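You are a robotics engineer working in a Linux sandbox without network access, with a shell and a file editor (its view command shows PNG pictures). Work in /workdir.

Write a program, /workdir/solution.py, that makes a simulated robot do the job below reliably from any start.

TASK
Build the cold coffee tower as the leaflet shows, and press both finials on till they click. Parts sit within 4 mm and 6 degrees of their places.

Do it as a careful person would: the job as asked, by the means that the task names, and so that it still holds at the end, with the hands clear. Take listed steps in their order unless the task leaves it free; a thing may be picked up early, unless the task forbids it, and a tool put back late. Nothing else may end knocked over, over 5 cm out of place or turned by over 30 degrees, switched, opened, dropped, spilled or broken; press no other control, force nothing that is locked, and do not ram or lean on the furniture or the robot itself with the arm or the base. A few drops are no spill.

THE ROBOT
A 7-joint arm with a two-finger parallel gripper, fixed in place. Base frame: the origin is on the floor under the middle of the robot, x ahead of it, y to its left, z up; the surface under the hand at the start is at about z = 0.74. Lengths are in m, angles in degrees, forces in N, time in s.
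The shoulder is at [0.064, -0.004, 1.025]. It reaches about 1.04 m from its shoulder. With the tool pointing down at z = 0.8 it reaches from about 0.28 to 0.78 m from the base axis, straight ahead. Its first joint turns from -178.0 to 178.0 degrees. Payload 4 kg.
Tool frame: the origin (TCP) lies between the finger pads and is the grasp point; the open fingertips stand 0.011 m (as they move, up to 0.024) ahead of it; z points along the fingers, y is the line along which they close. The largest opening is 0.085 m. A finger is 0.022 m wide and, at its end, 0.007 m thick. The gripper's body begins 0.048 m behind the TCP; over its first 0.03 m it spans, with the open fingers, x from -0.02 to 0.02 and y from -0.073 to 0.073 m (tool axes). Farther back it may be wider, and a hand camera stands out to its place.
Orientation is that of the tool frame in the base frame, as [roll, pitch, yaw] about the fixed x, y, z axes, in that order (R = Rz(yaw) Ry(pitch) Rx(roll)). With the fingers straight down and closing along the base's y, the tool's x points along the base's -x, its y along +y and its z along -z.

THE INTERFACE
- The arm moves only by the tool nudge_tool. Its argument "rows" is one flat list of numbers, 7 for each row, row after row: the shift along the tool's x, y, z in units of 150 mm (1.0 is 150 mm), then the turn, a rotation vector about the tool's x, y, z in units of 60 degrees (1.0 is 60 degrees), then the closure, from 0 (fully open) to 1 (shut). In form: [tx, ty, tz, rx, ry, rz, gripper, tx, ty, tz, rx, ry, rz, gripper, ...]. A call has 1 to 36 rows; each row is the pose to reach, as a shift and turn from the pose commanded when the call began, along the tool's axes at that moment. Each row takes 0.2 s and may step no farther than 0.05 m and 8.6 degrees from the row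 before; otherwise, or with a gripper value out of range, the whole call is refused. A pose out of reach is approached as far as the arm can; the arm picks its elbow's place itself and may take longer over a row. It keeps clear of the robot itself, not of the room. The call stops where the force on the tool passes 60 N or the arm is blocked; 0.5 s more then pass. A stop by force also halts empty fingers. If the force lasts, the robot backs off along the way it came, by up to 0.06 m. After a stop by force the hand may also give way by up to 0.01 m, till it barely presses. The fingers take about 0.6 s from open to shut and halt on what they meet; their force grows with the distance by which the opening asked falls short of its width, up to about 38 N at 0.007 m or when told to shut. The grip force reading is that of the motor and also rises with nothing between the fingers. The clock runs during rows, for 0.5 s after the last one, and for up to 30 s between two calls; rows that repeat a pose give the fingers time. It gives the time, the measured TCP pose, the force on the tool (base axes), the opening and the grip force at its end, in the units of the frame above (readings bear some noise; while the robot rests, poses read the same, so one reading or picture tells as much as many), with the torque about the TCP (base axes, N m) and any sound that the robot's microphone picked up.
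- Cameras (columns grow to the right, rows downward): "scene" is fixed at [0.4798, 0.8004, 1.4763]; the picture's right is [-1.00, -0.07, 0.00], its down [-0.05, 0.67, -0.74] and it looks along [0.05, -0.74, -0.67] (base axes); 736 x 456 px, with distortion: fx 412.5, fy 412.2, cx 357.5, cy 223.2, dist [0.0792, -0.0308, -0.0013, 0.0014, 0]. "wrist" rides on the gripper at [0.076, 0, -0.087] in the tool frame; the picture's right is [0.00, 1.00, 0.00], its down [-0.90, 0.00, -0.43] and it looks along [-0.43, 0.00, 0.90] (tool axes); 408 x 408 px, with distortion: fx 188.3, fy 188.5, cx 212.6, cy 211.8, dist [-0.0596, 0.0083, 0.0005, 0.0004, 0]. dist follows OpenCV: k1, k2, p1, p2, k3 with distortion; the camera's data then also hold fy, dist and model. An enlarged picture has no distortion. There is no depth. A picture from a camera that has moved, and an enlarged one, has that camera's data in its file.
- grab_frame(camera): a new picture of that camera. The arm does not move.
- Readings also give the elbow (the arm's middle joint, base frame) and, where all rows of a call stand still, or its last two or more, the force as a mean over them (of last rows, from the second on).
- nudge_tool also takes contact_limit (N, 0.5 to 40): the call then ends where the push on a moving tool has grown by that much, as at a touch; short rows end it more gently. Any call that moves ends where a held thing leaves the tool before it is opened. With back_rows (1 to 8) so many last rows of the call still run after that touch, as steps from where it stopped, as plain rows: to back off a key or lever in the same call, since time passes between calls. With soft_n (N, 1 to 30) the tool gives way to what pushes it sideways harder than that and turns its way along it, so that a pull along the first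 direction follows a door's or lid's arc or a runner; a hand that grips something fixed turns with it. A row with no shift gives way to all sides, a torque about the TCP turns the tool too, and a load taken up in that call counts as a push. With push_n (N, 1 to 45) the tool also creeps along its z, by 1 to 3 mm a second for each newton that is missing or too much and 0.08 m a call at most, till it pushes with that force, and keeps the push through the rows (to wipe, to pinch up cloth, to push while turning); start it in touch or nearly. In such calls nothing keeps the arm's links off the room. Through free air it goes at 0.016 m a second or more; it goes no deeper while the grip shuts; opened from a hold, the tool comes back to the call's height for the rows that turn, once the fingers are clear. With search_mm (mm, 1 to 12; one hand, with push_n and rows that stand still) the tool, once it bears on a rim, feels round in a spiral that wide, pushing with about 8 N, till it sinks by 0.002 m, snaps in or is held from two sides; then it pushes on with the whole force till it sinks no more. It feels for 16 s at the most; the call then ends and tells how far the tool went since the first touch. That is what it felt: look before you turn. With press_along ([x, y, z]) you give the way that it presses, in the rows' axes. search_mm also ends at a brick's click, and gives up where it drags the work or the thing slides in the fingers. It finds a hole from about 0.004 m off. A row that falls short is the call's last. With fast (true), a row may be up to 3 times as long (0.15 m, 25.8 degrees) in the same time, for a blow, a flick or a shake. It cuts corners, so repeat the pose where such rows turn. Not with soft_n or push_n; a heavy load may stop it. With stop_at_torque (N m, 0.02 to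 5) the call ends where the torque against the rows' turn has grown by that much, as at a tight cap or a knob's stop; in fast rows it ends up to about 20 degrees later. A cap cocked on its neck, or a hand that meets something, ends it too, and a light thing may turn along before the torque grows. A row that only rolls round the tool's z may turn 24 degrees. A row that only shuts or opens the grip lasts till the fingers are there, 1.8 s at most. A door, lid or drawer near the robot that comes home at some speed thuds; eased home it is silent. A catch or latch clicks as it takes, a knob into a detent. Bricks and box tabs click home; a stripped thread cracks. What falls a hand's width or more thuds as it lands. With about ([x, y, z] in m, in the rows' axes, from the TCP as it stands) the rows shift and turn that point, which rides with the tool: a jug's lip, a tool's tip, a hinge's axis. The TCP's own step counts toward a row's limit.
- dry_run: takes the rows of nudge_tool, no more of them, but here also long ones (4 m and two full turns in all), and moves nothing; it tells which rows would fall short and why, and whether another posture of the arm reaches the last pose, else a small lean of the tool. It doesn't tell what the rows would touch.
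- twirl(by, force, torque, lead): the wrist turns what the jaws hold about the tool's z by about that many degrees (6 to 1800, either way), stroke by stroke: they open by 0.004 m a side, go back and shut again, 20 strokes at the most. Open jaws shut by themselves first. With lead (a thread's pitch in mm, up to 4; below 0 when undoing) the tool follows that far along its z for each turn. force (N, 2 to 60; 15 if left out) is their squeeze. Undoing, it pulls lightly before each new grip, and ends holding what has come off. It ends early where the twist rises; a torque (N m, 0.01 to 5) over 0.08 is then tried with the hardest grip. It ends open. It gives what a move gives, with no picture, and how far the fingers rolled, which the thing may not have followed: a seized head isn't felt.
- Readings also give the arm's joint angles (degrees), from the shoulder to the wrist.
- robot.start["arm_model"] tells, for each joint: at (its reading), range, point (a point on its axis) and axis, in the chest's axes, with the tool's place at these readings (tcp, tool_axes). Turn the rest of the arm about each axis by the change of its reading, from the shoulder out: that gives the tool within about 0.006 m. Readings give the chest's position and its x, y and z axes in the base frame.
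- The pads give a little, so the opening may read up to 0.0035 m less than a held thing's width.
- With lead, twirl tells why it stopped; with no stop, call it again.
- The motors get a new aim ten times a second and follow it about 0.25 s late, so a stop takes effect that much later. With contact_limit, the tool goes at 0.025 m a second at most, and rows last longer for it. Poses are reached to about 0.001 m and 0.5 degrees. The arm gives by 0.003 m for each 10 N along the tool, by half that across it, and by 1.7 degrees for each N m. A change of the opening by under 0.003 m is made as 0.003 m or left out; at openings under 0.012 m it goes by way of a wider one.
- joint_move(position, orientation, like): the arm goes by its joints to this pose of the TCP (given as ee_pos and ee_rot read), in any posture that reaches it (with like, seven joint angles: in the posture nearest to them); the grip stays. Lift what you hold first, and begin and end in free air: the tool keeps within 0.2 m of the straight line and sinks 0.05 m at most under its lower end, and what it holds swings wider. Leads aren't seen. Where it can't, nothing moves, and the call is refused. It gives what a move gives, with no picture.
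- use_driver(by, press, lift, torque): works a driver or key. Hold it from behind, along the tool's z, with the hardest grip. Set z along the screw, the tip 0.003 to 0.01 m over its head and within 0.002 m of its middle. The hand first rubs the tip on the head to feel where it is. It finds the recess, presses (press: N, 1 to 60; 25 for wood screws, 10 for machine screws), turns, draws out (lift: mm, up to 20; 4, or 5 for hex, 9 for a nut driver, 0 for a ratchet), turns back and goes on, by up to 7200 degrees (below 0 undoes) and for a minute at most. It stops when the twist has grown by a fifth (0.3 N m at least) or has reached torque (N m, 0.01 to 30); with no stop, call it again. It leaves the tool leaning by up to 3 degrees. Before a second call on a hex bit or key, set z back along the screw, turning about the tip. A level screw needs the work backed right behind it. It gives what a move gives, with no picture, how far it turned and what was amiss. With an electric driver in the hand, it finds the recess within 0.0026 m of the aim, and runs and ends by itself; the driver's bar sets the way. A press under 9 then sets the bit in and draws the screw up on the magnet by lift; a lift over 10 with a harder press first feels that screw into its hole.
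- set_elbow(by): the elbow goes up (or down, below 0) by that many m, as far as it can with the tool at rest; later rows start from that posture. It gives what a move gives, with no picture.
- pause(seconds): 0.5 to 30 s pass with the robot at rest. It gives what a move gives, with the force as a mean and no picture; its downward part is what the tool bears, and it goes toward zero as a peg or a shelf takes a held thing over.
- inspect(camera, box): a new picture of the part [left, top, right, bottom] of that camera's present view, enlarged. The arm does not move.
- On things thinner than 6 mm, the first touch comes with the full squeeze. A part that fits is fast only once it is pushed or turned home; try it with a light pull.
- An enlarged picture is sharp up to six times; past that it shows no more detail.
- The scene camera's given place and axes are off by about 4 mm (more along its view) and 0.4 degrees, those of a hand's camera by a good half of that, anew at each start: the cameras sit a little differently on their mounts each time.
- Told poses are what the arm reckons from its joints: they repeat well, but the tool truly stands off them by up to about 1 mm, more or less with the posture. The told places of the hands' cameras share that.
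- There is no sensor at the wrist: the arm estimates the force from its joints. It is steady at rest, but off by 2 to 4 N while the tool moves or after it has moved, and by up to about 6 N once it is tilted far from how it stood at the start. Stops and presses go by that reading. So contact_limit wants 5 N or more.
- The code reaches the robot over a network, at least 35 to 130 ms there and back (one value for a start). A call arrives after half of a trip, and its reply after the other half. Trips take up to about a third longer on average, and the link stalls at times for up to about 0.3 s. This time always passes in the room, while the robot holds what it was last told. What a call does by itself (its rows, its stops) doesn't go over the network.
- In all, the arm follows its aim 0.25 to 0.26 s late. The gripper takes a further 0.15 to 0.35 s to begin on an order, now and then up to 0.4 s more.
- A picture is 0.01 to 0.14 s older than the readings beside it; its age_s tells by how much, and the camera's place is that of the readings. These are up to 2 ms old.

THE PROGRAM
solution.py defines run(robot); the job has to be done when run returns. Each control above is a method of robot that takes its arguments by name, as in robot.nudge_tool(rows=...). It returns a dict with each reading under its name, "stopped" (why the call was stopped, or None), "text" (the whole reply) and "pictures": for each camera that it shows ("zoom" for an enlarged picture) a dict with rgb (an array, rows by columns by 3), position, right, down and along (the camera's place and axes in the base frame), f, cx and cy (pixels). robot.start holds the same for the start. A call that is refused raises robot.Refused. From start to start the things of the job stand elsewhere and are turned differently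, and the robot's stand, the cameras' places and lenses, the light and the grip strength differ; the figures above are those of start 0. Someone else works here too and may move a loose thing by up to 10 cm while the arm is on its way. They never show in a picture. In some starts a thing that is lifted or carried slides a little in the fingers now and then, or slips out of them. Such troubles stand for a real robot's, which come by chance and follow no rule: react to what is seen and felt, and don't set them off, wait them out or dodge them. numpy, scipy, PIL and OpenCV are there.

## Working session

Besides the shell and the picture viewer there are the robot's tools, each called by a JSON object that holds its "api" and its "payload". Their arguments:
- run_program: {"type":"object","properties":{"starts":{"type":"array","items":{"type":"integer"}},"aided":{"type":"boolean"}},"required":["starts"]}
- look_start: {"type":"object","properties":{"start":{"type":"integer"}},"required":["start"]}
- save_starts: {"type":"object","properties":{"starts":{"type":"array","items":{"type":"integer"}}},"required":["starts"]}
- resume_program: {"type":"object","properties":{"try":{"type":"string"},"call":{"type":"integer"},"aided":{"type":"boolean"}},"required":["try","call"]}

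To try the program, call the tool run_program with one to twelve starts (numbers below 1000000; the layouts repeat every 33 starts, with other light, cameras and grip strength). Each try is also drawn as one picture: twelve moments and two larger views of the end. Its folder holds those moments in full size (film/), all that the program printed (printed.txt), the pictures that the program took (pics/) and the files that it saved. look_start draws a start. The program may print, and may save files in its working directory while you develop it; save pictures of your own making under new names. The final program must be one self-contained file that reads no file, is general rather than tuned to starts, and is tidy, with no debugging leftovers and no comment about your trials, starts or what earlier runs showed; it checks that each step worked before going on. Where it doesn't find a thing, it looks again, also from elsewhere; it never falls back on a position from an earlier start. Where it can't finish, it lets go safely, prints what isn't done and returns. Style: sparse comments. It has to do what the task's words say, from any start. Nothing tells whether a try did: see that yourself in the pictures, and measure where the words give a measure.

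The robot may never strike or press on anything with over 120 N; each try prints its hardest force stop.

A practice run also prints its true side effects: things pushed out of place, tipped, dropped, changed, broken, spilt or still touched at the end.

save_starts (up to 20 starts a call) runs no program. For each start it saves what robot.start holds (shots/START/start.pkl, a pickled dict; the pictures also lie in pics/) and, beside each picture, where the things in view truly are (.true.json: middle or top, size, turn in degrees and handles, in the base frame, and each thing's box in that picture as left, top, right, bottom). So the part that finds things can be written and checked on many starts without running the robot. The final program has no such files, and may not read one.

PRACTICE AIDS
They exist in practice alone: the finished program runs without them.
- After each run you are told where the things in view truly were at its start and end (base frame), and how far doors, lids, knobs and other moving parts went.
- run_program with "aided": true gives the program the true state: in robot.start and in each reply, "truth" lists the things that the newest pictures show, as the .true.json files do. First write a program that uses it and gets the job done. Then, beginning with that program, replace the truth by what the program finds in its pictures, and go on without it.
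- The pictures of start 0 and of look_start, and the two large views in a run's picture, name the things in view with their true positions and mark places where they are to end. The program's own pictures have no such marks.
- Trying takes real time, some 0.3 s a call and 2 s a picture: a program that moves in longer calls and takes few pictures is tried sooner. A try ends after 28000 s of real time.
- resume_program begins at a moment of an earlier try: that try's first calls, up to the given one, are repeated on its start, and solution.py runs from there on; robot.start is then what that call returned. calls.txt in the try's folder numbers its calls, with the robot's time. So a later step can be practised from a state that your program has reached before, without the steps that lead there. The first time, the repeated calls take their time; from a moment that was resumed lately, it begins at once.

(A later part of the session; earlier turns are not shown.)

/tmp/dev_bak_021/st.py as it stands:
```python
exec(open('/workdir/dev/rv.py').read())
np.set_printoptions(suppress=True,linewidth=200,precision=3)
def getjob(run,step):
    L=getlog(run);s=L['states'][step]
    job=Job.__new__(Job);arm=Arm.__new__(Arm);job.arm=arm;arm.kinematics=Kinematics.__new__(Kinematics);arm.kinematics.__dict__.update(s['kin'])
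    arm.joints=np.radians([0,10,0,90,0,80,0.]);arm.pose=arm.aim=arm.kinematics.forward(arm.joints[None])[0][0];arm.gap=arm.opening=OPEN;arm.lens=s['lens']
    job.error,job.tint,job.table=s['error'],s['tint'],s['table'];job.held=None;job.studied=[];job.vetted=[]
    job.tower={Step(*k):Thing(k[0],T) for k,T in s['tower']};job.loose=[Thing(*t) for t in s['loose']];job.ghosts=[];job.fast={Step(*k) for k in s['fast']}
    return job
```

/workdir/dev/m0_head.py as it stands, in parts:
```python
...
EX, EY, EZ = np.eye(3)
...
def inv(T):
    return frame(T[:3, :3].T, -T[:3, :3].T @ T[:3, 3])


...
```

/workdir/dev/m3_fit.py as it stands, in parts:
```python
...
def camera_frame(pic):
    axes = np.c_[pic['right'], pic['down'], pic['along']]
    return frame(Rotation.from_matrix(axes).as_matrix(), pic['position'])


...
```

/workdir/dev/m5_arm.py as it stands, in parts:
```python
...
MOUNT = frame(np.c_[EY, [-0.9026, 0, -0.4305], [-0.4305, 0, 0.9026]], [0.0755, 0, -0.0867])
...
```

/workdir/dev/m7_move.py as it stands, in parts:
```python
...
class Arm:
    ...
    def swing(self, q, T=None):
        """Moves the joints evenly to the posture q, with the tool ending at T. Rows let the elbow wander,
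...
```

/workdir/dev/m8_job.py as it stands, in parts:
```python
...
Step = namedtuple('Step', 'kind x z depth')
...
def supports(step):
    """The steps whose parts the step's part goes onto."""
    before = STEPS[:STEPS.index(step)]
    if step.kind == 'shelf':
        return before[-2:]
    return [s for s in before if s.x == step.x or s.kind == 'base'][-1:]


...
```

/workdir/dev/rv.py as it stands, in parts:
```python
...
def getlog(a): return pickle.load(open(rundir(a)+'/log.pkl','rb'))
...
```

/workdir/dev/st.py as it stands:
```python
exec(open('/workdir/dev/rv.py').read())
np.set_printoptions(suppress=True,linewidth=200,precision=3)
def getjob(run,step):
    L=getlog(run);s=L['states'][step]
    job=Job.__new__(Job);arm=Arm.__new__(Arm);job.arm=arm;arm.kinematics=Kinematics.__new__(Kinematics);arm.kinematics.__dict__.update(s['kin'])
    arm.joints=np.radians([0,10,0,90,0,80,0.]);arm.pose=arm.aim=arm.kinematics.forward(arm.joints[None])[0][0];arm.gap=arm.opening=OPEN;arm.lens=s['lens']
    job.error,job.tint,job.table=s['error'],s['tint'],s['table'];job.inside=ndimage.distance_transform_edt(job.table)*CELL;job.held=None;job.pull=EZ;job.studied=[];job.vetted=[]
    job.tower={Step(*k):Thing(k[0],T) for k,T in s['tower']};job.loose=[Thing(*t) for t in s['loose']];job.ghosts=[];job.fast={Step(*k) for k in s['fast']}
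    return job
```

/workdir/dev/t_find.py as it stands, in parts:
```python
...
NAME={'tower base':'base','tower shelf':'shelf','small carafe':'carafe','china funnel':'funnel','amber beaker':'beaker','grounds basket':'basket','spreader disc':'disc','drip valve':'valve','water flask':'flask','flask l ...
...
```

```bash
cd /workdir; export OMP_NUM_THREADS=1 OPENBLAS_NUM_THREADS=1; cat > /tmp/g.py <<'E'
exec(open('/workdir/dev/st.py').read())
from collections import defaultdict
R=defaultdict(list);per=defaultdict(list)
def tr(d,kind,p):
    c=[t for t in d['truth'] if NAME.get(t['name'],t['name'])==kind]
    if c: t=min(c,key=lambda t:np.linalg.norm(np.array(t['centre'])-p));return np.array(t['centre'])-EZ*t['size'][2]/2
for run in [r.split('/')[-1] for r in glob.glob('/workdir/runs/021_*')+glob.glob('/workdir/runs/025_*')+glob.glob('/workdir/runs/018_*')]:
    V=getlog(run)['views']
    for i,(a,b) in enumerate(zip(V,V[1:])):
        if a['held'] and not b['held'] and len(b['tower'])==len(a['tower'])+1 and i+2<len(V):
            step=Step(*b['tower'][-1][0]);goal=b['tower'][-1][1][:3,3];sup=supports(step)[0]
            if step.x or step.kind in('shelf','carafe','flask','lid'): continue
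            tool=camera_frame(a['pic'])@inv(MOUNT);ax=swing(EY,tool[:3,1]*[1,1,0]);ax=ax*[np.sign(ax[:,0]@tool[:3,0]+1e-9) if abs(tool[2,2])>.5 else 1,1,1]
            st=tr(a,sup.kind,dict((Step(*k),T) for k,T in b['tower'])[sup][:3,3]);s2=tr(b,sup.kind,st);pt=tr(b,step.kind,goal);base=tr(a,'base',goal)
            if pt is None or st is None or abs(tool[2,2])<.7: continue
            sb=dict((Step(*k),T) for k,T in b['tower']);sc=dict((Step(*k),T) for k,T in V[i+2]['tower'])
            row=np.r_[((goal-st)@ax)[:2],((pt-st)@ax)[:2],((s2-st)@ax)[:2],(((sc[step]-sc[sup])[:3,3]-(pt-s2))@ax)[:2]]*1e3
            R[step.kind].append(row);per[run].append(row)
print('goal-sup | placed-sup | sup moved | est rel err')
for k,v in R.items(): print(k,len(v),np.mean(v,0).round(1),np.std(v,0).round(1))
print('between runs',np.std([np.mean(v,0) for v in per.values() if len(v)>3],0).round(1),'within',np.mean([np.std(v,0,ddof=1) for v in per.values() if len(v)>3],0).round(1))
E
python3 /tmp/g.py; grep -h "tower (" runs/025_start106/log.txt | sed -n 17,24p | cut -c1-140;  grep -h "grip s" runs/025_start106/log.txt | sed -n 9,11p | cut -c1-140
```

```text
goal-sup | placed-sup | sup moved | est rel err
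funnel 33 [ 0.2  0.1 -0.2  0.3 -0.  -0.   0.1 -0.2] [0.7 0.6 0.8 0.7 0.2 0.1 0.7 0.6]
basket 32 [ 0.3  0.1 -0.1 -0.1 -0.1 -0.   0.2  0. ] [0.6 0.6 0.7 0.7 0.5 0.1 0.6 0.5]
disc 33 [ 0.5  0.2  0.6  0.1  0.1  0.   0.  -0.1] [0.7 0.8 0.6 0.8 0.5 0.3 0.6 0.6]
valve 28 [ 0.1  0.1  0.4  0.1  0.1 -0.   0.1 -0.1] [0.6 0.6 0.7 0.6 0.3 0.1 0.8 0.5]
beaker 30 [ 0.   0.2  0.2  0.1 -0.   0.   0.3  0.1] [0.6 0.6 0.6 0.5 0.  0.2 0.5 0.4]
between runs [0.4 0.5 0.4 0.4 0.2 0.1 0.3 0.2] within [0.6 0.5 0.7 0.6 0.2 0.1 0.6 0.5]
324  tower (-0.1 0.8 -0.3 0.0) [-0.1 0. ] shel0.30/165 funn0.51/15 shel0.00/0 shor0.01/35 medi0.00/0
334  tower (0.1 -0.4 -1.4 0.0) [ 0.2 -0.9] beak0.30/557 shel0.29/292 funn0.01/51 shor0.18/41 shel0.00/0
353  tower (0.1 -0.1 0.1 0.0) [0. 0.2] beak0.25/310 shel0.24/149 funn0.00/0 shor0.00/0 shel0.00/0
365  tower (0.1 -0.4 -0.4 0.1) [ 0. -0.2] bask0.30/324 beak0.31/55 shel0.33/118 shor0.32/41 funn0.00/0
390  tower (-0.7 0.5 -0.8 -0.1) [ 0.1 -0.3] bask0.36/204 beak0.34/29 shel0.55/173 shor0.16/34 shor0.21/36 funn0.00/0
400  tower (-0.0 -0.6 -1.5 0.1) [-0.4 -0.9] disc0.53/192 bask0.16/114 beak0.24/186 shel0.46/183 shor0.26/42 shor0.11/43
421  tower (0.6 0.5 0.0 -0.0) [-0. -0.3] shor0.30/41 shel0.34/89 medi0.00/0 shel0.43/13 funn0.00/0 beak0.35/41
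432  tower (0.1 -0.1 -0.7 0.0) [ 0.1 -0.2] long0.27/253 disc0.41/71 bask0.18/56 beak0.30/114 shor0.00/0 shel0.36/152
324  grip s0.21 best s0.21 (0, 0, 1) (-2.0 -0.1 0.4 -0.1 -0.0 0.0) v47 true(-0.9 2.0 0.7) tilt 1/0
353  grip s0.25 best s0.25 (0, 0, 1) (-0.4 0.0 0.2 0.1 -0.5 0.0) v51 true(-0.9 1.2 0.6) tilt 0/0
390  grip s0.33 best s0.33 (0, 0, 1) (-1.1 -0.0 1.1 0.1 0.1 -0.0) v57 true(0.1 1.8 0.7) tilt 1/0
```

```bash
cd /workdir; grep -B13 -A7 "missed" runs/025_start102/calls_log.txt | cut -c1-170 | grep -v "view"; grep -B4 -A3 "missed" runs/025_start103/log.txt | cut -c1-150
```

```text
343  relocate basket s0.35 [ 2.7 -0.6 0. ] 0.0deg v51 true(-2.0 -0.6 -0.5) tilt 0/0
343  presence basket s0.35 g2.4 n431 v51 true(-2.0 -0.6 -0.5) tilt 0/0
345  call 4 rows err (0.3 0.2 0.3 0.0 0.2 -0.0) F [ 0.2 1.6 -0.1] gap 0.0683 q [ -56. 33. 1. 104. -1. 44. -120.] [ 0.304 -0.371 0.843]
345  relocate basket s0.28 [-3.6 -0.2 -0. ] 0.0deg v52 true(1.6 -0.4 -0.5) tilt 0/0
345  presence basket s0.29 g2.7 n21651 v52 true(1.6 -0.4 -0.5) tilt 0/0
346  call 1 rows err (-1.1 0.2 0.1 0.1 0.2 0.1) F [-0.2 1.5 -0.1] gap 0.0683 q [ -56. 33. 1. 104. -1. 43. -120.] [ 0.302 -0.371 0.841]
349  call 9 rows 8 err (-0.4 0.6 0.1 0.1 0.2 -0.0) F [0. 0.8 1.4] gap 0.0683 q [ -56. 36. 2. 106. -1. 38. -119.] [ 0.301 -0.371 0.808]
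350  call 1 rows err (-0.0 -0.3 0.3 -0.0 -0.3 -0.0) F [0. 0.5 0.8] gap 0.0 q [ -57. 36. 1. 106. -2. 38. -118.] [ 0.3 -0.372 0.808]
350  gap 0.0 (-0.0 -0.3 0.3 -0.0 -0.3 -0.0)
352  call 1 rows err (-0.0 -0.1 0.2 -0.0 -0.2 -0.0) F [0. 0.4 0.8] gap 0.0683 q [ -57. 36. 1. 106. -2. 38. -118.] [ 0.3 -0.372 0.808]
354  call 9 rows err (0.3 0.3 -0.3 -0.1 0.0 -0.1) F [-0.1 2.3 -1. ] gap 0.0683 q [ -56. 27. 1. 100. -1. 53. -119.] [ 0.301 -0.371 0.899]
354 TROUBLE the fingers missed the basket
354  seek ['basket'] [ 0.3 -0.372 0.76 ] 0.16
356  call 0 rows err (-0.5 0.3 -0.0 0.2 0.1 -0.0) F [0.6 1.3 0.3] gap 0.0683 q [-43. 18. -0. 89. 10. 73. -95.] [ 0.344 -0.328 1.022]
359  call 0 rows err (-0.5 -1.0 -0.3 -0.2 0.1 -0.1) F [1.6 1.7 2.4] gap 0.0683 q [-24. 49. 3. 54. 22. 104. -61.] [ 0.452 -0.31 0.975]
359  found basket [ 0.363 -0.411 0.768] 0 0.46 2.92 0.28 2960
359  take basket c2.9 lean -0 [-0. 0. 68.] q [ -54. 42. 0. 91. 0. 46. -114.]
371 STEP 10 basket real 730 cpu 57
371  take basket c2.9 lean 0 [ 0. 0. 68.] q [-53. 64. 0. 42. -0. 74. -83.]
376  relocate basket s0.33 [ 0.9 2.1 -0. ] 0.0deg v53 true(-1.4 -1.7 -0.5) tilt 0/0
378  relocate basket s0.26 [-2.1 -2.4 0. ] 0.0deg v54 true(0.7 0.7 -0.5) tilt 0/0
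388 TROUBLE the fingers missed the basket
388  seek ['basket'] [ 0.47 -0.543 0.76 ] 0.16
394  found basket [ 0.446 -0.596 0.767] 0 0.46 2.86 0.4 2497
394  take basket c3.1 lean 12 [-1. 2. 69.] q [-56. 59. 0. 56. 2. 53. -12.]
```

```bash
cd /workdir; wc -l dev/m*.py; cat dev/m8_job.py
```

```text
    76 dev/m0_head.py
   130 dev/m1_solids.py
    78 dev/m2_parts.py
   112 dev/m3_fit.py
    43 dev/m4_colour.py
   331 dev/m4_find.py
    88 dev/m5_arm.py
   327 dev/m6_plan.py
   114 dev/m7_move.py
   739 dev/m8_job.py
    62 dev/m9_dev.py
    20 dev/mk_sets.py
  2120 total
# ---------------------------------------------------------------- the job

# The leaflet's steps: the part, its place along the base, its foot's height, and how deep it goes in (mm).
Step = namedtuple('Step', 'kind x z depth')
STEPS = [Step(*s) for s in (
    ('base', 0, 0, 0), ('carafe', 0, 22, 3), ('medium post', -PIN_X, 22, 18), ('medium post', PIN_X, 22, 18),
    ('shelf', 0, 112, 30), ('funnel', 0, 98, 26), ('short post', -PIN_X, 124, 18), ('short post', PIN_X, 124, 18),
    ('shelf', 0, 174, 30), ('beaker', 0, 171, 15), ('basket', 0, 203, 45), ('disc', 0, 254, 6),
    ('long post', -PIN_X, 186, 18), ('long post', PIN_X, 186, 18), ('shelf', 0, 301, 30),
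    ('finial', -PIN_X, 313, 18), ('finial', PIN_X, 313, 18), ('valve', 0, 287, 26), ('flask', 0, 321, 14),
    ('lid', 0, 394, 7))]
HOVER = 0.025
PRESENT, STANDING = 0.17, 0.14
SURVEY_BOX, FINGER_BOX, WHOLE_BOX = (92, 20, 332, 260), (112, 170, 312, 370), (0, 0, 408, 408)


def stations(side):
    ys = np.linspace(0.5, -0.5, 6) * (1 if side > 0 else -1)
    return ([gaze([0.4, y, 1.15], -EZ, turn(EZ, 55) @ [0.4, y, 0]) for y in ys]
            + [gaze([0.63 - 0.1 * abs(y), y, 1.15], [0.05, 0, -1], turn(EZ, -30) @ [0.6, y, 0]) for y in ys[::-1]])


def rise_of(step):
    """How high over its place the step's part arrives."""
    return step.depth * MM + sag_of(step.kind) + 0.015


def supports(step):
    """The steps whose parts the step's part goes onto."""
    before = STEPS[:STEPS.index(step)]
    if step.kind == 'shelf':
        return before[-2:]
    return [s for s in before if s.x == step.x or s.kind == 'base'][-1:]


def rested(thing, others):
    """The thing set exactly upright and onto its footing, where it is nearly so."""
    middle = thing.middle
    if thing.tilt < 4:
        thing = Thing(thing.kind, frame(swing(thing.T[:3, 2], EZ), middle) @ shifted(thing.T, -middle))
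    if thing.kind != 'leaflet':
        floor = footing(thing.kind, 0 if thing.tilt < 4 else 90, middle[None, :2], others)[0]
        drop = carry(thing.T, cloud(thing.kind))[:, 2].min() - floor
        if abs(drop) < 3 * MM:
            thing = Thing(thing.kind, shifted(thing.T, -EZ * drop))
    return thing


class Job:
    """`ghosts` are parts at the places where they were last known; `fast` are the finials that have clicked."""

    def __init__(self, robot):
        self.arm = Arm(robot)
        self.error, self.tint, self.table, self.inside = np.eye(4), None, None, None
        self.loose, self.tower, self.held, self.pull = [], {}, None, EZ
        self.ghosts, self.studied, self.vetted, self.fast = [], [], [], set()
        self.tower_in_doubt = False

    @property
    def things(self):
        return [*self.tower.values(), *self.loose]

    @property
    def load(self):
        return self.held.points[::3] if self.held else np.zeros((0, 3))

    def others(self, thing):
        return [t for t in self.things if t is not thing]

    def room(self, without=None):
        return Room(self.arm.kinematics, self.others(without) + self.ghosts)

    def margin(self, point):
        """How far the point is from the table's edge."""
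        cell = np.clip((point[:2] - CORNER) / CELL, 0, np.subtract(CELLS, 1)).astype(int)
        return self.inside[tuple(cell)]

    def missing(self):
        names = [t.name for t in self.things + [self.held] if t]
        return [k for k in COUNT for _ in range(COUNT[k] - names.count(k))]

    def undone(self):
        return [s for s in STEPS if s not in self.tower or (s.kind == 'finial' and s not in self.fast)]

    def travel(self, T, q):
        """Goes to T by a clear way; tells whether there was one."""
        arm = self.arm
        way = self.room().route(arm.pose, arm.q, T, q, max(arm.gap, arm.opening), self.held)
        if way is None:
            return False
        out, postures, into = way
        if out is not arm.pose:
            arm.move(out)
        for posture in postures[:-1]:
            arm.swing(posture)
        arm.swing(postures[-1], into)
        if into is not T:
            arm.move(T)
        elif not self.held and abs(arm.gap - arm.opening) > 3 * MM:
            arm.grip(arm.opening)
        self.check_hold()
        return True

    def has_slipped_out(self):
        return self.held and (self.arm.gap < width_of(self.held.kind) - 5 * MM or 'left the tool' in (self.arm.stopped or ''))

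    def check_hold(self):
        if self.has_slipped_out():
            raise Trouble(f'the {self.held.kind} slipped out')

    # ------------------------------------------------------------ looking

    def look(self, box):
        view = View(self.arm.picture(box), self.error, self.arm.gap, self.tint, self.held)
        self.tint = view.tint
        D.view(view, self)  #D
        return view

    def survey(self):
        arm = self.arm
        arm.move(shifted(arm.pose, EZ * max(0, 1.05 - arm.pose[2, 3])))
        poses = np.array(stations(arm.pose[1, 3]))
        views, fingers = [], []
        for T, q in zip(poses, arm.kinematics.solve(poses)[0]):
            if self.travel(T, q):
                views.append(self.look(SURVEY_BOX))
                if len(views) == 3:
                    fingers.append(self.look(FINGER_BOX))
        self.table = table_top(views)
        self.inside = ndimage.distance_transform_edt(self.table) * CELL
        boards = find(views, self.table, [], [k for k in self.missing() if k in BOARDS])
        self.error = calibrate(views, [b for b in boards if b.kind != 'leaflet'], fingers)
        self.take_note(boards)
        self.take_note(find(views, self.table, self.things, self.missing()))
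        D.log('survey', untwist(self.error).round(4), self.missing())  #D

    def take_note(self, found):
        for thing in found:
            D.log('  found', thing.kind, thing.middle.round(3), round(thing.tilt), *getattr(thing, 'stats', ()), quiet=len(found) > 5)  #D
            thing = rested(thing, self.things)
            ghosts = [g for g in self.ghosts if g.name == thing.kind]
            if ghosts:
                self.ghosts.remove(min(ghosts, key=lambda g: np.linalg.norm(g.middle - thing.middle)))
            if thing.kind == 'base':
                self.tower = {STEPS[0]: thing}
            elif thing.tilt > 110 and UPTURNED + thing.kind in SOLIDS:
                self.loose.append(Thing(UPTURNED + thing.kind, thing.T))
            else:
                self.loose.append(thing)

    def lose(self, thing):
        self.loose.remove(thing)
        self.ghosts.append(thing)

    def drop_absent(self, views):
        """Gives up the loose parts in whose places the views show bare table; tells whether there were any."""
        canvases, absent = [Canvas(v, self.table, self.things) for v in views], False
        for part in [t for t in self.loose if t.kind in BANDS]:
            bare = np.concatenate([c.bareness(part) for c in canvases])
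            if len(bare) > 80 and bare.mean() > 2:
                D.log('  absent', part.kind, part.middle.round(3), bare.mean().round(2), len(bare))  #D
                self.lose(part)
                absent = True
        return absent

    def presence(self, thing, views):
        """How well the views bear the thing out, by its edges and its colours; None if they hardly show it."""
        gain, _, count = worth(thing, [Canvas(v, self.table, self.others(thing)) for v in views])
        support = refine(thing, views, self.things, [MM, MM, 0.3 * MM, 0.005, 0.005, 0.01], 2 * MM)[1]
        D.log(f'  presence {thing.kind} s{support:.2f} g{gain / max(count, 1):.1f} n{count:.0f}', D.off(thing), quiet=support + 0.06 * gain / max(count, 1) > 0.25)  #D
        return support + 0.06 * gain / count if count > 150 else None

    def view_anew(self, spot, radius, earlier):
        """Goes where the spot can be seen, away from the earlier views, and takes a picture of it; or None."""
        distance = 0.2 + radius
        ways = np.vstack([[EZ]] + [unit(ring(8) * slope + EZ) for slope in (0.3, 0.7, 1.3)])
        marks = spot + ring(8) * min(radius, 0.05) / 2
        cost = []
        for way in ways:
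            eye = spot + way * distance
            blocked = np.any([cast(t.solids, t.T, eye, unit(marks - eye))[0] < distance - 0.03 for t in self.things], 0)
            near = sum(max(0, 1 - angle(way, v.T[:3, 3] - spot) / 35) for v in earlier)
            cost += [4 * np.mean(blocked) + 4 * near + 2 * (1 - way[2])] * 8
        poses = np.array([gaze(spot + way * distance, -way, heading) for way in ways for heading in ring(8)])
        room = self.room()
        q, strain = room.postures(poses)
        cost = cost + strain + 0.3 * np.abs(q - self.arm.joints).max(1)
        order = np.argsort(cost)[:min(40, np.isfinite(cost).sum())]
        if len(order):
            clear, high = room.clearances(q[order], OPEN, self.load)
            for i in order[(clear > 0.025) & (high > 0.06)][:4]:
                if self.travel(poses[i], q[i]):
                    return self.look(self.arm.box_for(spot[None], radius))
        return None

    def seek(self, spot, radius):
        """Looks round a spot from several sides for what is missing."""
        D.log(' seek', self.missing(), spot.round(3), radius)  #D
        views = []
        allowed = np.linalg.norm(np.indices(CELLS).transpose(1, 2, 0) * CELL + CORNER - spot[:2], axis=2) < 1.3 * radius
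        for _ in range(3):
            view = self.view_anew(spot, radius, views)
            if view is None:
                break
            views.append(view)
            if len(views) > 1:
                self.drop_absent(views)
                found = find(views, self.table, self.things, self.missing(), allowed)
                self.take_note(found)
                if found:
                    break

    def search(self):
        """Looks for the missing parts: where they last were, and then all over the table."""
        for ghost in list(self.ghosts):
            if ghost in self.ghosts:
                self.seek(np.r_[ghost.middle[:2], TABLE + 0.02], 0.16)
        if any(k in BANDS or k == 'base' for k in self.missing()):
            D.log(' search all', self.missing())  #D
            ys = np.linspace(0.5, -0.5, 6) * np.sign(self.arm.pose[1, 3] + 1e-9)
            spots = [(0.36, y, TABLE) for y in ys] + [(0.66, y, TABLE) for y in ys[::-1]]
            views = [v for spot in spots if (v := self.view_anew(np.array(spot), 0.22, []))]
            self.drop_absent(views)
            self.take_note(find(views, self.table, self.things, self.missing()))
        self.ghosts = []

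    def study(self, part):
        """Takes a close look at a part whose way of lying is in doubt."""
        self.lose(part)
        known = list(self.loose)
        self.seek(part.middle, np.linalg.norm(BOUNDS[part.kind][1] - BOUNDS[part.kind][0]) / 2 + 0.02)
        self.studied += [t for t in self.loose if t not in known]

    def relocate(self, part, views, reach):
        """Corrects the part's pose by the views, the last of which has to bear it out."""
        spread = [reach, reach] + ([1e-5, 1e-4, 1e-4, 0.05] if part.tilt < 1 else [0.2 * MM, 0.03, 0.03, 0.08])
        thing, support = refine(part, views, self.others(part), spread, reach)
        D.log(f'  relocate {part.kind} s{support:.2f}', ((thing.middle - part.middle) / MM).round(1), f'{apart(thing.T, part.T)[1]:.1f}deg', D.off(thing))  #D
        part.T = thing.T
        presence = self.presence(part, views[-1:])
        if presence is not None and presence < PRESENT + (0.1 if part.kind == 'shelf' else 0):
            self.lose(part)
            raise Trouble(f'the {part.kind} is not where it was')

    def fit_grip(self, view):
        """Finds how the held part sits in the fingers now: most likely as it was taken, or else slid and
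        swung the way its weight pulls it now or pulled it then."""
        held, to_camera = self.held, inv(MOUNT @ self.error)
        screens, ray = hand_screens(view)[:1], unit(held.middle - MOUNT[:3, 3])

        def fit(down, slide, roll, slack, handicap):
            axes = frame(swing(EZ, down * [1, 0, 1]), EZ * 0.01)

            def pose(x):
                return axes @ twist(x + [0, 0, slide * MM, 0, np.radians(roll), 0]) @ inv(axes) @ held.T

            spread = [slack[0] * MM, 0.3 * MM, slack[1] * MM, 0.004, 0.015 * slack[1], 0.004]
            x, [(support, n)] = fit_edges([(view, held.solids, lambda x: to_camera @ pose(x), screens)], spread,
                                          min(3, 1 + slack[1]) * MM)
            shift = (Thing(held.kind, pose(x)).middle - held.middle) / MM
            unseen = abs(shift @ ray) - np.linalg.norm(np.cross(shift, ray))
            return support * n / (n + 30) / (handicap + (handicap > 1) * np.clip(0.05 * unseen, 0, 0.25)), pose(x), (slide, roll, handicap)

        now = -view.tool[2, :3]
        downs = [now] if angle(now, self.pull) < 20 else [now, self.pull, unit(now + self.pull)]
        fits = [fit(now, 0, 0, (0.5, 0.5), 1)]
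        fits += [fit(down, slide, roll, (0.6, 3), 1.2 + slide / 200 + abs(roll) / 100) for down in downs
                 for slide in (0, 5, 10, 16, 22, 28) for roll in ((0, 8, -8, 18, -18) if slide < 12 else (0,))]
        fits += [fit(now, 0, roll, (3, 3), 1.45) for roll in (0, 8, -8)]
        support, T, how = max(fits, key=lambda f: f[0])
        D.log(f'  grip s{fits[0][0]:.2f} best s{support:.2f}', how, D.tw(T @ inv(held.T)), D.off(Thing(held.kind, view.tool @ T)))  #D
        D.how = how, fits[0][0]  #D
        self.held = view.held = Thing(held.kind, T)

    def fit_tower(self, views, focus, play):
        """Lays the tower on the views: as a whole, and the parts in focus each with some play of its own.
        Returns how well it is borne out."""
        parts = [self.tower[s] for s in focus]
        centre = parts[0].middle
        near = sorted((t for t in self.tower.values() if t not in parts), key=lambda t: cKDTree(t.points).query(centre)[0])

        def pose(thing, x):
            own = x[4 + 2 * parts.index(thing):][:2] if thing in parts else (0, 0)
            return frame(turn(EZ, np.degrees(x[3])), centre + x[:3]) @ shifted(thing.T, np.r_[own, 0] - centre)

        seen = [(v, t) for v in views for t in parts + near[:5] if shows(v, t)]
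        x, support = fit_edges([(v, t.solids, lambda x, v=v, t=t: inv(v.T) @ pose(t, x), screens_for(t, v, self.things))
                                for v, t in seen], [1.5 * MM, 1.5 * MM, 0.5 * MM, 0.01] + [play] * 2 * len(parts), 2.5 * MM)
        D.log('  tower', D.tw(x[:4]), (x[4:] / MM).round(1), ' '.join(f'{t.kind[:4]}{s:.2f}/{n}' for (_, t), (s, n) in zip(seen, support)))  #D
        overall = sum(s * n for s, n in support) / (1 + sum(n for _, n in support))
< truncated lines 305-469 >
...n in (0, 15, -15, 30, -30)])
        q, cost = workable(room, poses, HOVER)
        cost += 8 * (1 + poses[:, 2, 2]) + 0.1 * np.abs(q - arm.joints).max(1)
        cost[room.clearances(q, 0)[0] < 8 * MM] = np.inf
        arm.opening, arm.clicked = 0, False
        for i in np.argsort(cost)[:min(5, np.isfinite(cost).sum())]:
            hover = shifted(poses[i], EZ * HOVER)
            if self.travel(hover, arm.kinematics.solve(hover[None], q[i])[0][0]):
                arm.move(shifted(poses[i], EZ * 0.012))
                arm.feel(shifted(poses[i], -EZ * 0.012), 36, 2 * MM)
                D.log('  pressed top', ((arm.pose[:3, 3] - poses[i][:3, 3]) / MM).round(1), arm.force, arm.clicked, f'lean {angle(poses[i][:3, 2], -EZ):.0f}')  #D
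                if arm.clicked:
                    self.fast.add(step)
                arm.move(hover, step=0.012)
                self.tower_in_doubt |= not self.confirm(step)
                return
        raise Trouble('no way to press the finial')

    def let_go(self, opening):
        arm = self.arm
        self.held = None
        arm.grip(opening)
        start = arm.pose
        arm.move(backed(start, 0.03), step=0.012)
        arm.move(self.stand_off(start, arm.q)[0][0], step=0.03)

    def confirm(self, step, view=None):
        """Whether the step's part sits in its place, by the view given or else by two new ones."""
        part, views = self.tower[step], []
        for view in [view] * bool(view) + [None] * 2:
            view = view or self.view_anew(part.middle, np.ptp(BOUNDS[part.kind], axis=0).max() / 2 + 0.025, views)
            if view:
                views.append(view)
                self.fit_tower([view], [step], 0.7 * MM)
                if (self.presence(part, [view]) or 0) > PRESENT:
                    return True
        return False

    def check_tower(self):
        """Looks the tower over: finds it again if it has been moved, strikes off the parts that have
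        left it, and counts in a lost part that has fallen into its place."""
        base, views = self.tower[STEPS[0]], []
        half = (max(t.points[:, 2].max() for t in self.tower.values()) - TABLE) / 2
        for _ in range(2):
            view = self.view_anew(base.T[:3, 3] + EZ * half, 0.2, views)
            views += [view] if view else []
        if (self.presence(base, views) or 1) < 0.3:
            for moved in find(views, self.table, self.loose, ['base']):
                shift = min(turns_of('shelf', rested(moved, []).T), key=lambda T: apart(T, base.T)[1]) @ inv(base.T)
                D.log('  base moved', D.tw(inv(base.T) @ shift @ base.T))  #D
                for part in self.tower.values():
                    part.T = shift @ part.T
        self.fit_tower(views, STEPS[:1], 1e-5)
        for step in list(self.tower)[1:]:
            if (self.presence(self.tower[step], views) or 1) < 0.05 and not self.confirm(step):
                self.ghosts.append(self.tower.pop(step))
                self.fast.discard(step)
        for step in self.undone()[:1]:
            if step.kind in self.missing() and step not in self.tower:
                self.tower[step] = Thing(step.kind, self.seat(step))
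                if self.confirm(step):
                    self.ghosts = [g for g in self.ghosts if g.kind != step.kind]
                else:
                    del self.tower[step]
        self.tower_in_doubt = False

    def free_places(self, part, *shunned):
        """Poses on clear stretches of the table in which the part could rest, nearest first,
        away from the tower and the things shunned."""
        cells = np.argwhere(self.inside > 0.07)
        spots = cells[(cells % 4 == 0).all(1)] * CELL + CORNER
        space = cKDTree(self.room(part).points[:, :2]).query(spots)[0] - np.ptp(BOUNDS[part.kind], axis=0).max() / 2
        cost = (np.linalg.norm(spots - part.middle[:2], axis=1) + 3 * np.abs(np.linalg.norm(spots, axis=1) - 0.48)
                + 10 * np.maximum(0, 0.08 - space))
        for thing in (self.tower[STEPS[0]], *shunned):
            cost += 3 * np.maximum(0, 0.25 - np.linalg.norm(spots - thing.middle[:2], axis=1))
        cost[space < 0.02] = np.inf
        tilts = sorted(RESTS.get(part.kind, (0,)), key=lambda t: abs(t - part.tilt))[:2]
        for _ in range(3):
            if np.isfinite(cost.min()):
                spot = spots[cost.argmin()]
                cost[np.linalg.norm(spots - spot, axis=1) < 0.12] = np.inf
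                for tilt in [88] if UPTURNED in part.kind else tilts:
                    for yaw in range(0, 360, 45) if tilt % 180 or part.kind == 'shelf' else (0,):
                        yield frame(turn(EZ, yaw), np.r_[spot, TABLE]) @ resting(part.kind, tilt)

    def put_down(self, goals):
        """Sets the held part on the table."""
        arm = self.arm
        for drop in np.array([0, 3, 7, 15]) * MM:
            plans = plan_place(self.room(), self.held, [shifted(g, EZ * drop) for g in goals], arm.joints, LIFT)
            if plan := next((p for p in plans[:4] if self.travel(shifted(p.pose, EZ * LIFT), p.q)), None):
                break
        else:
            raise Trouble(f'no place to set the {self.held.kind} down')
        self.fit_grip(self.look(arm.box_for(carry(arm.pose, self.held.points), 0.012)))
        place = plan.part.T @ inv(self.held.T)
        arm.move(shifted(place, EZ * HOVER), step=0.02)
        arm.feel(shifted(place, -EZ * (drop + 2 * MM)))
        self.check_hold()
        self.loose.append(Thing(plan.part.kind, shifted(plan.part.T, -EZ * drop)))
        self.let_go(plan.opening)

    def lay_anew(self, part, step):
        """Lays the part where it can be taken for the step, an upturned one on its edge; tells whether there was a way."""
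        room = self.room(part)
        if plan_pick(room, part, [part.T], self.arm.joints, LIFT):
            for goal in self.free_places(part):
                if UPTURNED in part.kind or self.plan_for(Thing(part.kind, goal), step, 6, part):
                    if plan := plan_pick(room, part, [goal], self.arm.joints, LIFT):
                        self.take(plan)
                        self.put_down([goal])
                        return True
        return False

    def hindrances(self, part):
        """The nearest loose parts that would have to go before the part can be taken, farthest first."""
        tree = cKDTree(part.points)
        gaps = {t: tree.query(t.points)[0].min() for t in self.others(part) if t in self.loose and t.kind in BANDS}
        near = sorted((t for t in gaps if gaps[t] < 0.12), key=gaps.get)

        def can_take(n):
            room = Room(self.arm.kinematics, [t for t in self.others(part) if t not in near[:n]])
            return plan_pick(room, part, [part.T], self.arm.joints, LIFT)

        return near[:next(filter(can_take, range(1, len(near) + 1)))][::-1] if near and can_take(len(near)) else []

    def roll_free(self, part):
        """Rolls a lying part away from what hems it in, under the shut fingertips; tells whether there was a way."""
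        arm, room = self.arm, self.room(part)
        across = unit(np.cross(part.T[:3, 2], EZ))
        ways = [u for u in (across, -across) if self.margin(part.middle + u * 0.03) > min(0.03, self.margin(part.middle))]
        on_part = frame(p=[0, 0, np.mean(BANDS[part.kind][1:]) * MM])
        way = max(ways, key=lambda u: room.tree.query(part.points + u * 0.015)[0].min(), default=None)
        for ahead in np.array([-6, -2, 2]) * MM if ways else ():
            lift = way * ahead + EZ * (width_of(part.kind) / 2 + hand_boxes(0)[0, 1, 2])
            poses = np.array([frame(np.c_[x, np.cross(-EZ, x), -EZ], (part.T @ on_part)[:3, 3] + lift) for x in (way, -way)])
            q, cost = workable(room, poses, HOVER)
            stroke = way * 2 * (7 * MM - ahead)
            for i in np.argsort(cost)[:np.isfinite(cost).sum()]:
                hover, arm.opening = shifted(poses[i], EZ * 2 * HOVER), 0
                if (min(box_gap(carry(inv(shifted(poses[i], stroke * t)), room.around(part.middle)), hand_boxes(0))
                        for t in (0, 1)) > 1.5 * MM and self.travel(hover, arm.kinematics.solve(hover[None], q[i])[0][0])):
                    self.relocate(part, [self.look(WHOLE_BOX)], 3 * MM)
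                    self.lose(part)
                    touch = frame(hover[:3, :3], (part.T @ on_part)[:3, 3] + lift)
                    arm.move(shifted(touch, EZ * 0.012), step=0.02)
                    arm.feel(shifted(touch, -EZ * 4 * MM), 6, 2 * MM)
                    D.log('  roll from', ((arm.pose[:3, 3] - touch[:3, 3]) / MM).round(1), arm.force, arm.stopped and 'touch', ahead)  #D
                    touch[2, 3] = arm.pose[2, 3] - 1.5 * MM
                    arm.send([touch, *spaced([touch, shifted(touch, stroke)], 4 * MM)], contact_limit=20)
                    D.log('  rolled', ((arm.pose[:3, 3] - touch[:3, 3]) / MM).round(1), arm.force, arm.stopped and 'touch')  #D
                    arm.move(shifted(arm.aim, EZ * 2 * HOVER), step=0.012)
                    return True
        return False

    def make_room(self, part):
        """Moves away a thing that is on the part or in the hand's way, or else rolls the part free."""
        for thing in self.room(part).buried(part) or self.hindrances(part):
            room, goals = self.room(thing), list(self.free_places(thing, part))[:10]
            if goals and not room.buried(thing) and (plan := plan_pick(room, thing, goals, self.arm.joints, LIFT)):
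                self.take(plan)
                return self.put_down(goals)
        if part.kind == 'shelf' or abs(part.tilt - 90) > 10 or not self.roll_free(part):
            self.lose(part)
            raise Trouble(f'no way to take the {part.kind}')

    def is_unclear(self, part):
        return part not in self.studied and (part.tilt > 1 or part.kind in ('finial', 'disc'))

    def look_ahead(self, step):
        """Deals with a part for a later step that the growing tower may put out of reach; tells whether it did."""
        for part in [t for t in self.loose if t.kind != step.kind and t not in self.vetted]:
            steps = [s for s in self.undone() if s.kind == part.kind]
            toward = (self.tower[STEPS[0]].middle - part.middle) * [1, 1, 0]
            if steps and np.linalg.norm(toward) < 0.28 and not self.room(part).buried(part):
                if self.is_unclear(part):
                    self.study(part)
                    return True
                self.vetted.append(part)
                nearer = Thing(part.kind, shifted(part.T, unit(toward) * 4 * MM))
                if not self.plan_for(nearer, steps[-1], 9, part) and self.lay_anew(part, steps[-1]):
                    D.log(' moved early', part.kind)  #D
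                    return True
        return False

    def advance(self, step):
        """Does the next thing that the step needs."""
        if step in self.tower:
            return self.press_top(step)
        parts = [t for t in self.loose if t.name == step.kind]
        if not parts:
            self.search()
            if step not in self.tower and not any(t.name == step.kind for t in self.loose):
                raise Stuck(f'the {step.kind} is not to be found')
            return
        unclear = [p for p in parts if self.is_unclear(p)]
        if unclear:
            return self.study(unclear[0])
        plan = None
        for part in parts:
            if part.kind == step.kind and not self.room(part).buried(part):
                plan = self.plan_for(part, step, plan.cost if plan else np.inf) or plan
        if plan is None:
            free = [p for p in parts if not self.room(p).buried(p)]
            if not any(self.lay_anew(p, step) for p in free):
                self.make_room((free or parts)[0])
            return
        self.take(plan)
        self.put_on(step)
        if not self.confirm(step, self.look(self.arm.box_for(self.tower[step].points, 0.025))):
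            self.ghosts.append(self.tower.pop(step))
            self.fast.discard(step)
            self.tower_in_doubt = True
            raise Trouble(f'the {step.kind} is not in its place')

    def empty_hand(self):
        arm = self.arm
        if self.has_slipped_out():
            ghost = Thing(self.held.kind, arm.pose @ self.held.T)
            self.ghosts.append(Thing(ghost.kind, shifted(ghost.T, EZ * (TABLE - ghost.points[:, 2].min()))))
            self.tower_in_doubt |= np.linalg.norm((ghost.middle - self.tower[STEPS[0]].middle)[:2]) < 0.17
            self.held = None
            arm.grip(0.04)
        elif self.held:
            self.put_down(list(self.free_places(Thing(self.held.kind, arm.pose @ self.held.T))))

    def build(self):
        if self.table is None:  #D
         self.survey()
        self.search()
        effort, checked = Counter(), False
        while self.undone() or not checked:
            step = (self.undone() or STEPS[:1])[0]
            D.step(self, step)  #D
            effort[step] += 1
            if effort[step] > 45:
                raise Stuck(f'the {step.kind} failed too often')
            try:
                self.empty_hand()
                checked = bool(self.tower) and not self.undone()
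                if self.tower_in_doubt or checked:
                    self.check_tower()
                elif self.ghosts:
                    self.search()
                elif not (self.tower and self.look_ahead(step)):
                    self.advance(step)
            except Trouble as trouble:
                effort[step] += 2
                print(f'{step.kind}: {trouble}')
                D.log('TROUBLE', trouble)  #D

    def stand_clear(self):
        """Sets down what is still held and takes the open hand well away from everything."""
        arm = self.arm
        try:
            self.empty_hand()
        except Trouble:
            for _ in range(6):
                arm.feel(shifted(arm.aim, -EZ * 0.09))
                if arm.stopped:
                    break
            self.let_go(arm.gap + 0.012)
        arm.opening = max(arm.opening, 0.03)
        room, poses = self.room(), np.array(stations(1))
        q, cost = room.postures(poses)
        cost += np.linalg.norm(poses[:, :3, 3] - arm.pose[:3, 3], axis=1)
        cost[room.tree.query(poses[:, :3, 3])[0] < 0.18] = np.inf
        if room.clearances(arm.q[None], OPEN)[0][0] < 0.03:
            any(self.travel(poses[i], q[i]) for i in np.argsort(cost)[:np.isfinite(cost).sum()])


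def run(robot):
    return D.run(robot)  #D
    job = Job(robot)
    try:
        job.build()
    except (Stuck, Trouble) as reason:
        print(f'Stopped: {reason}.')
    try:
        job.stand_clear()
    except Trouble as trouble:
        print(f'The hand may not be clear: {trouble}.')
    left = [f'{s.kind} (not clicked)' if s in job.tower else s.kind for s in job.undone()]
    print('Not done: ' + ', '.join(left) if left else 'The tower is built and both finials have clicked.')
```

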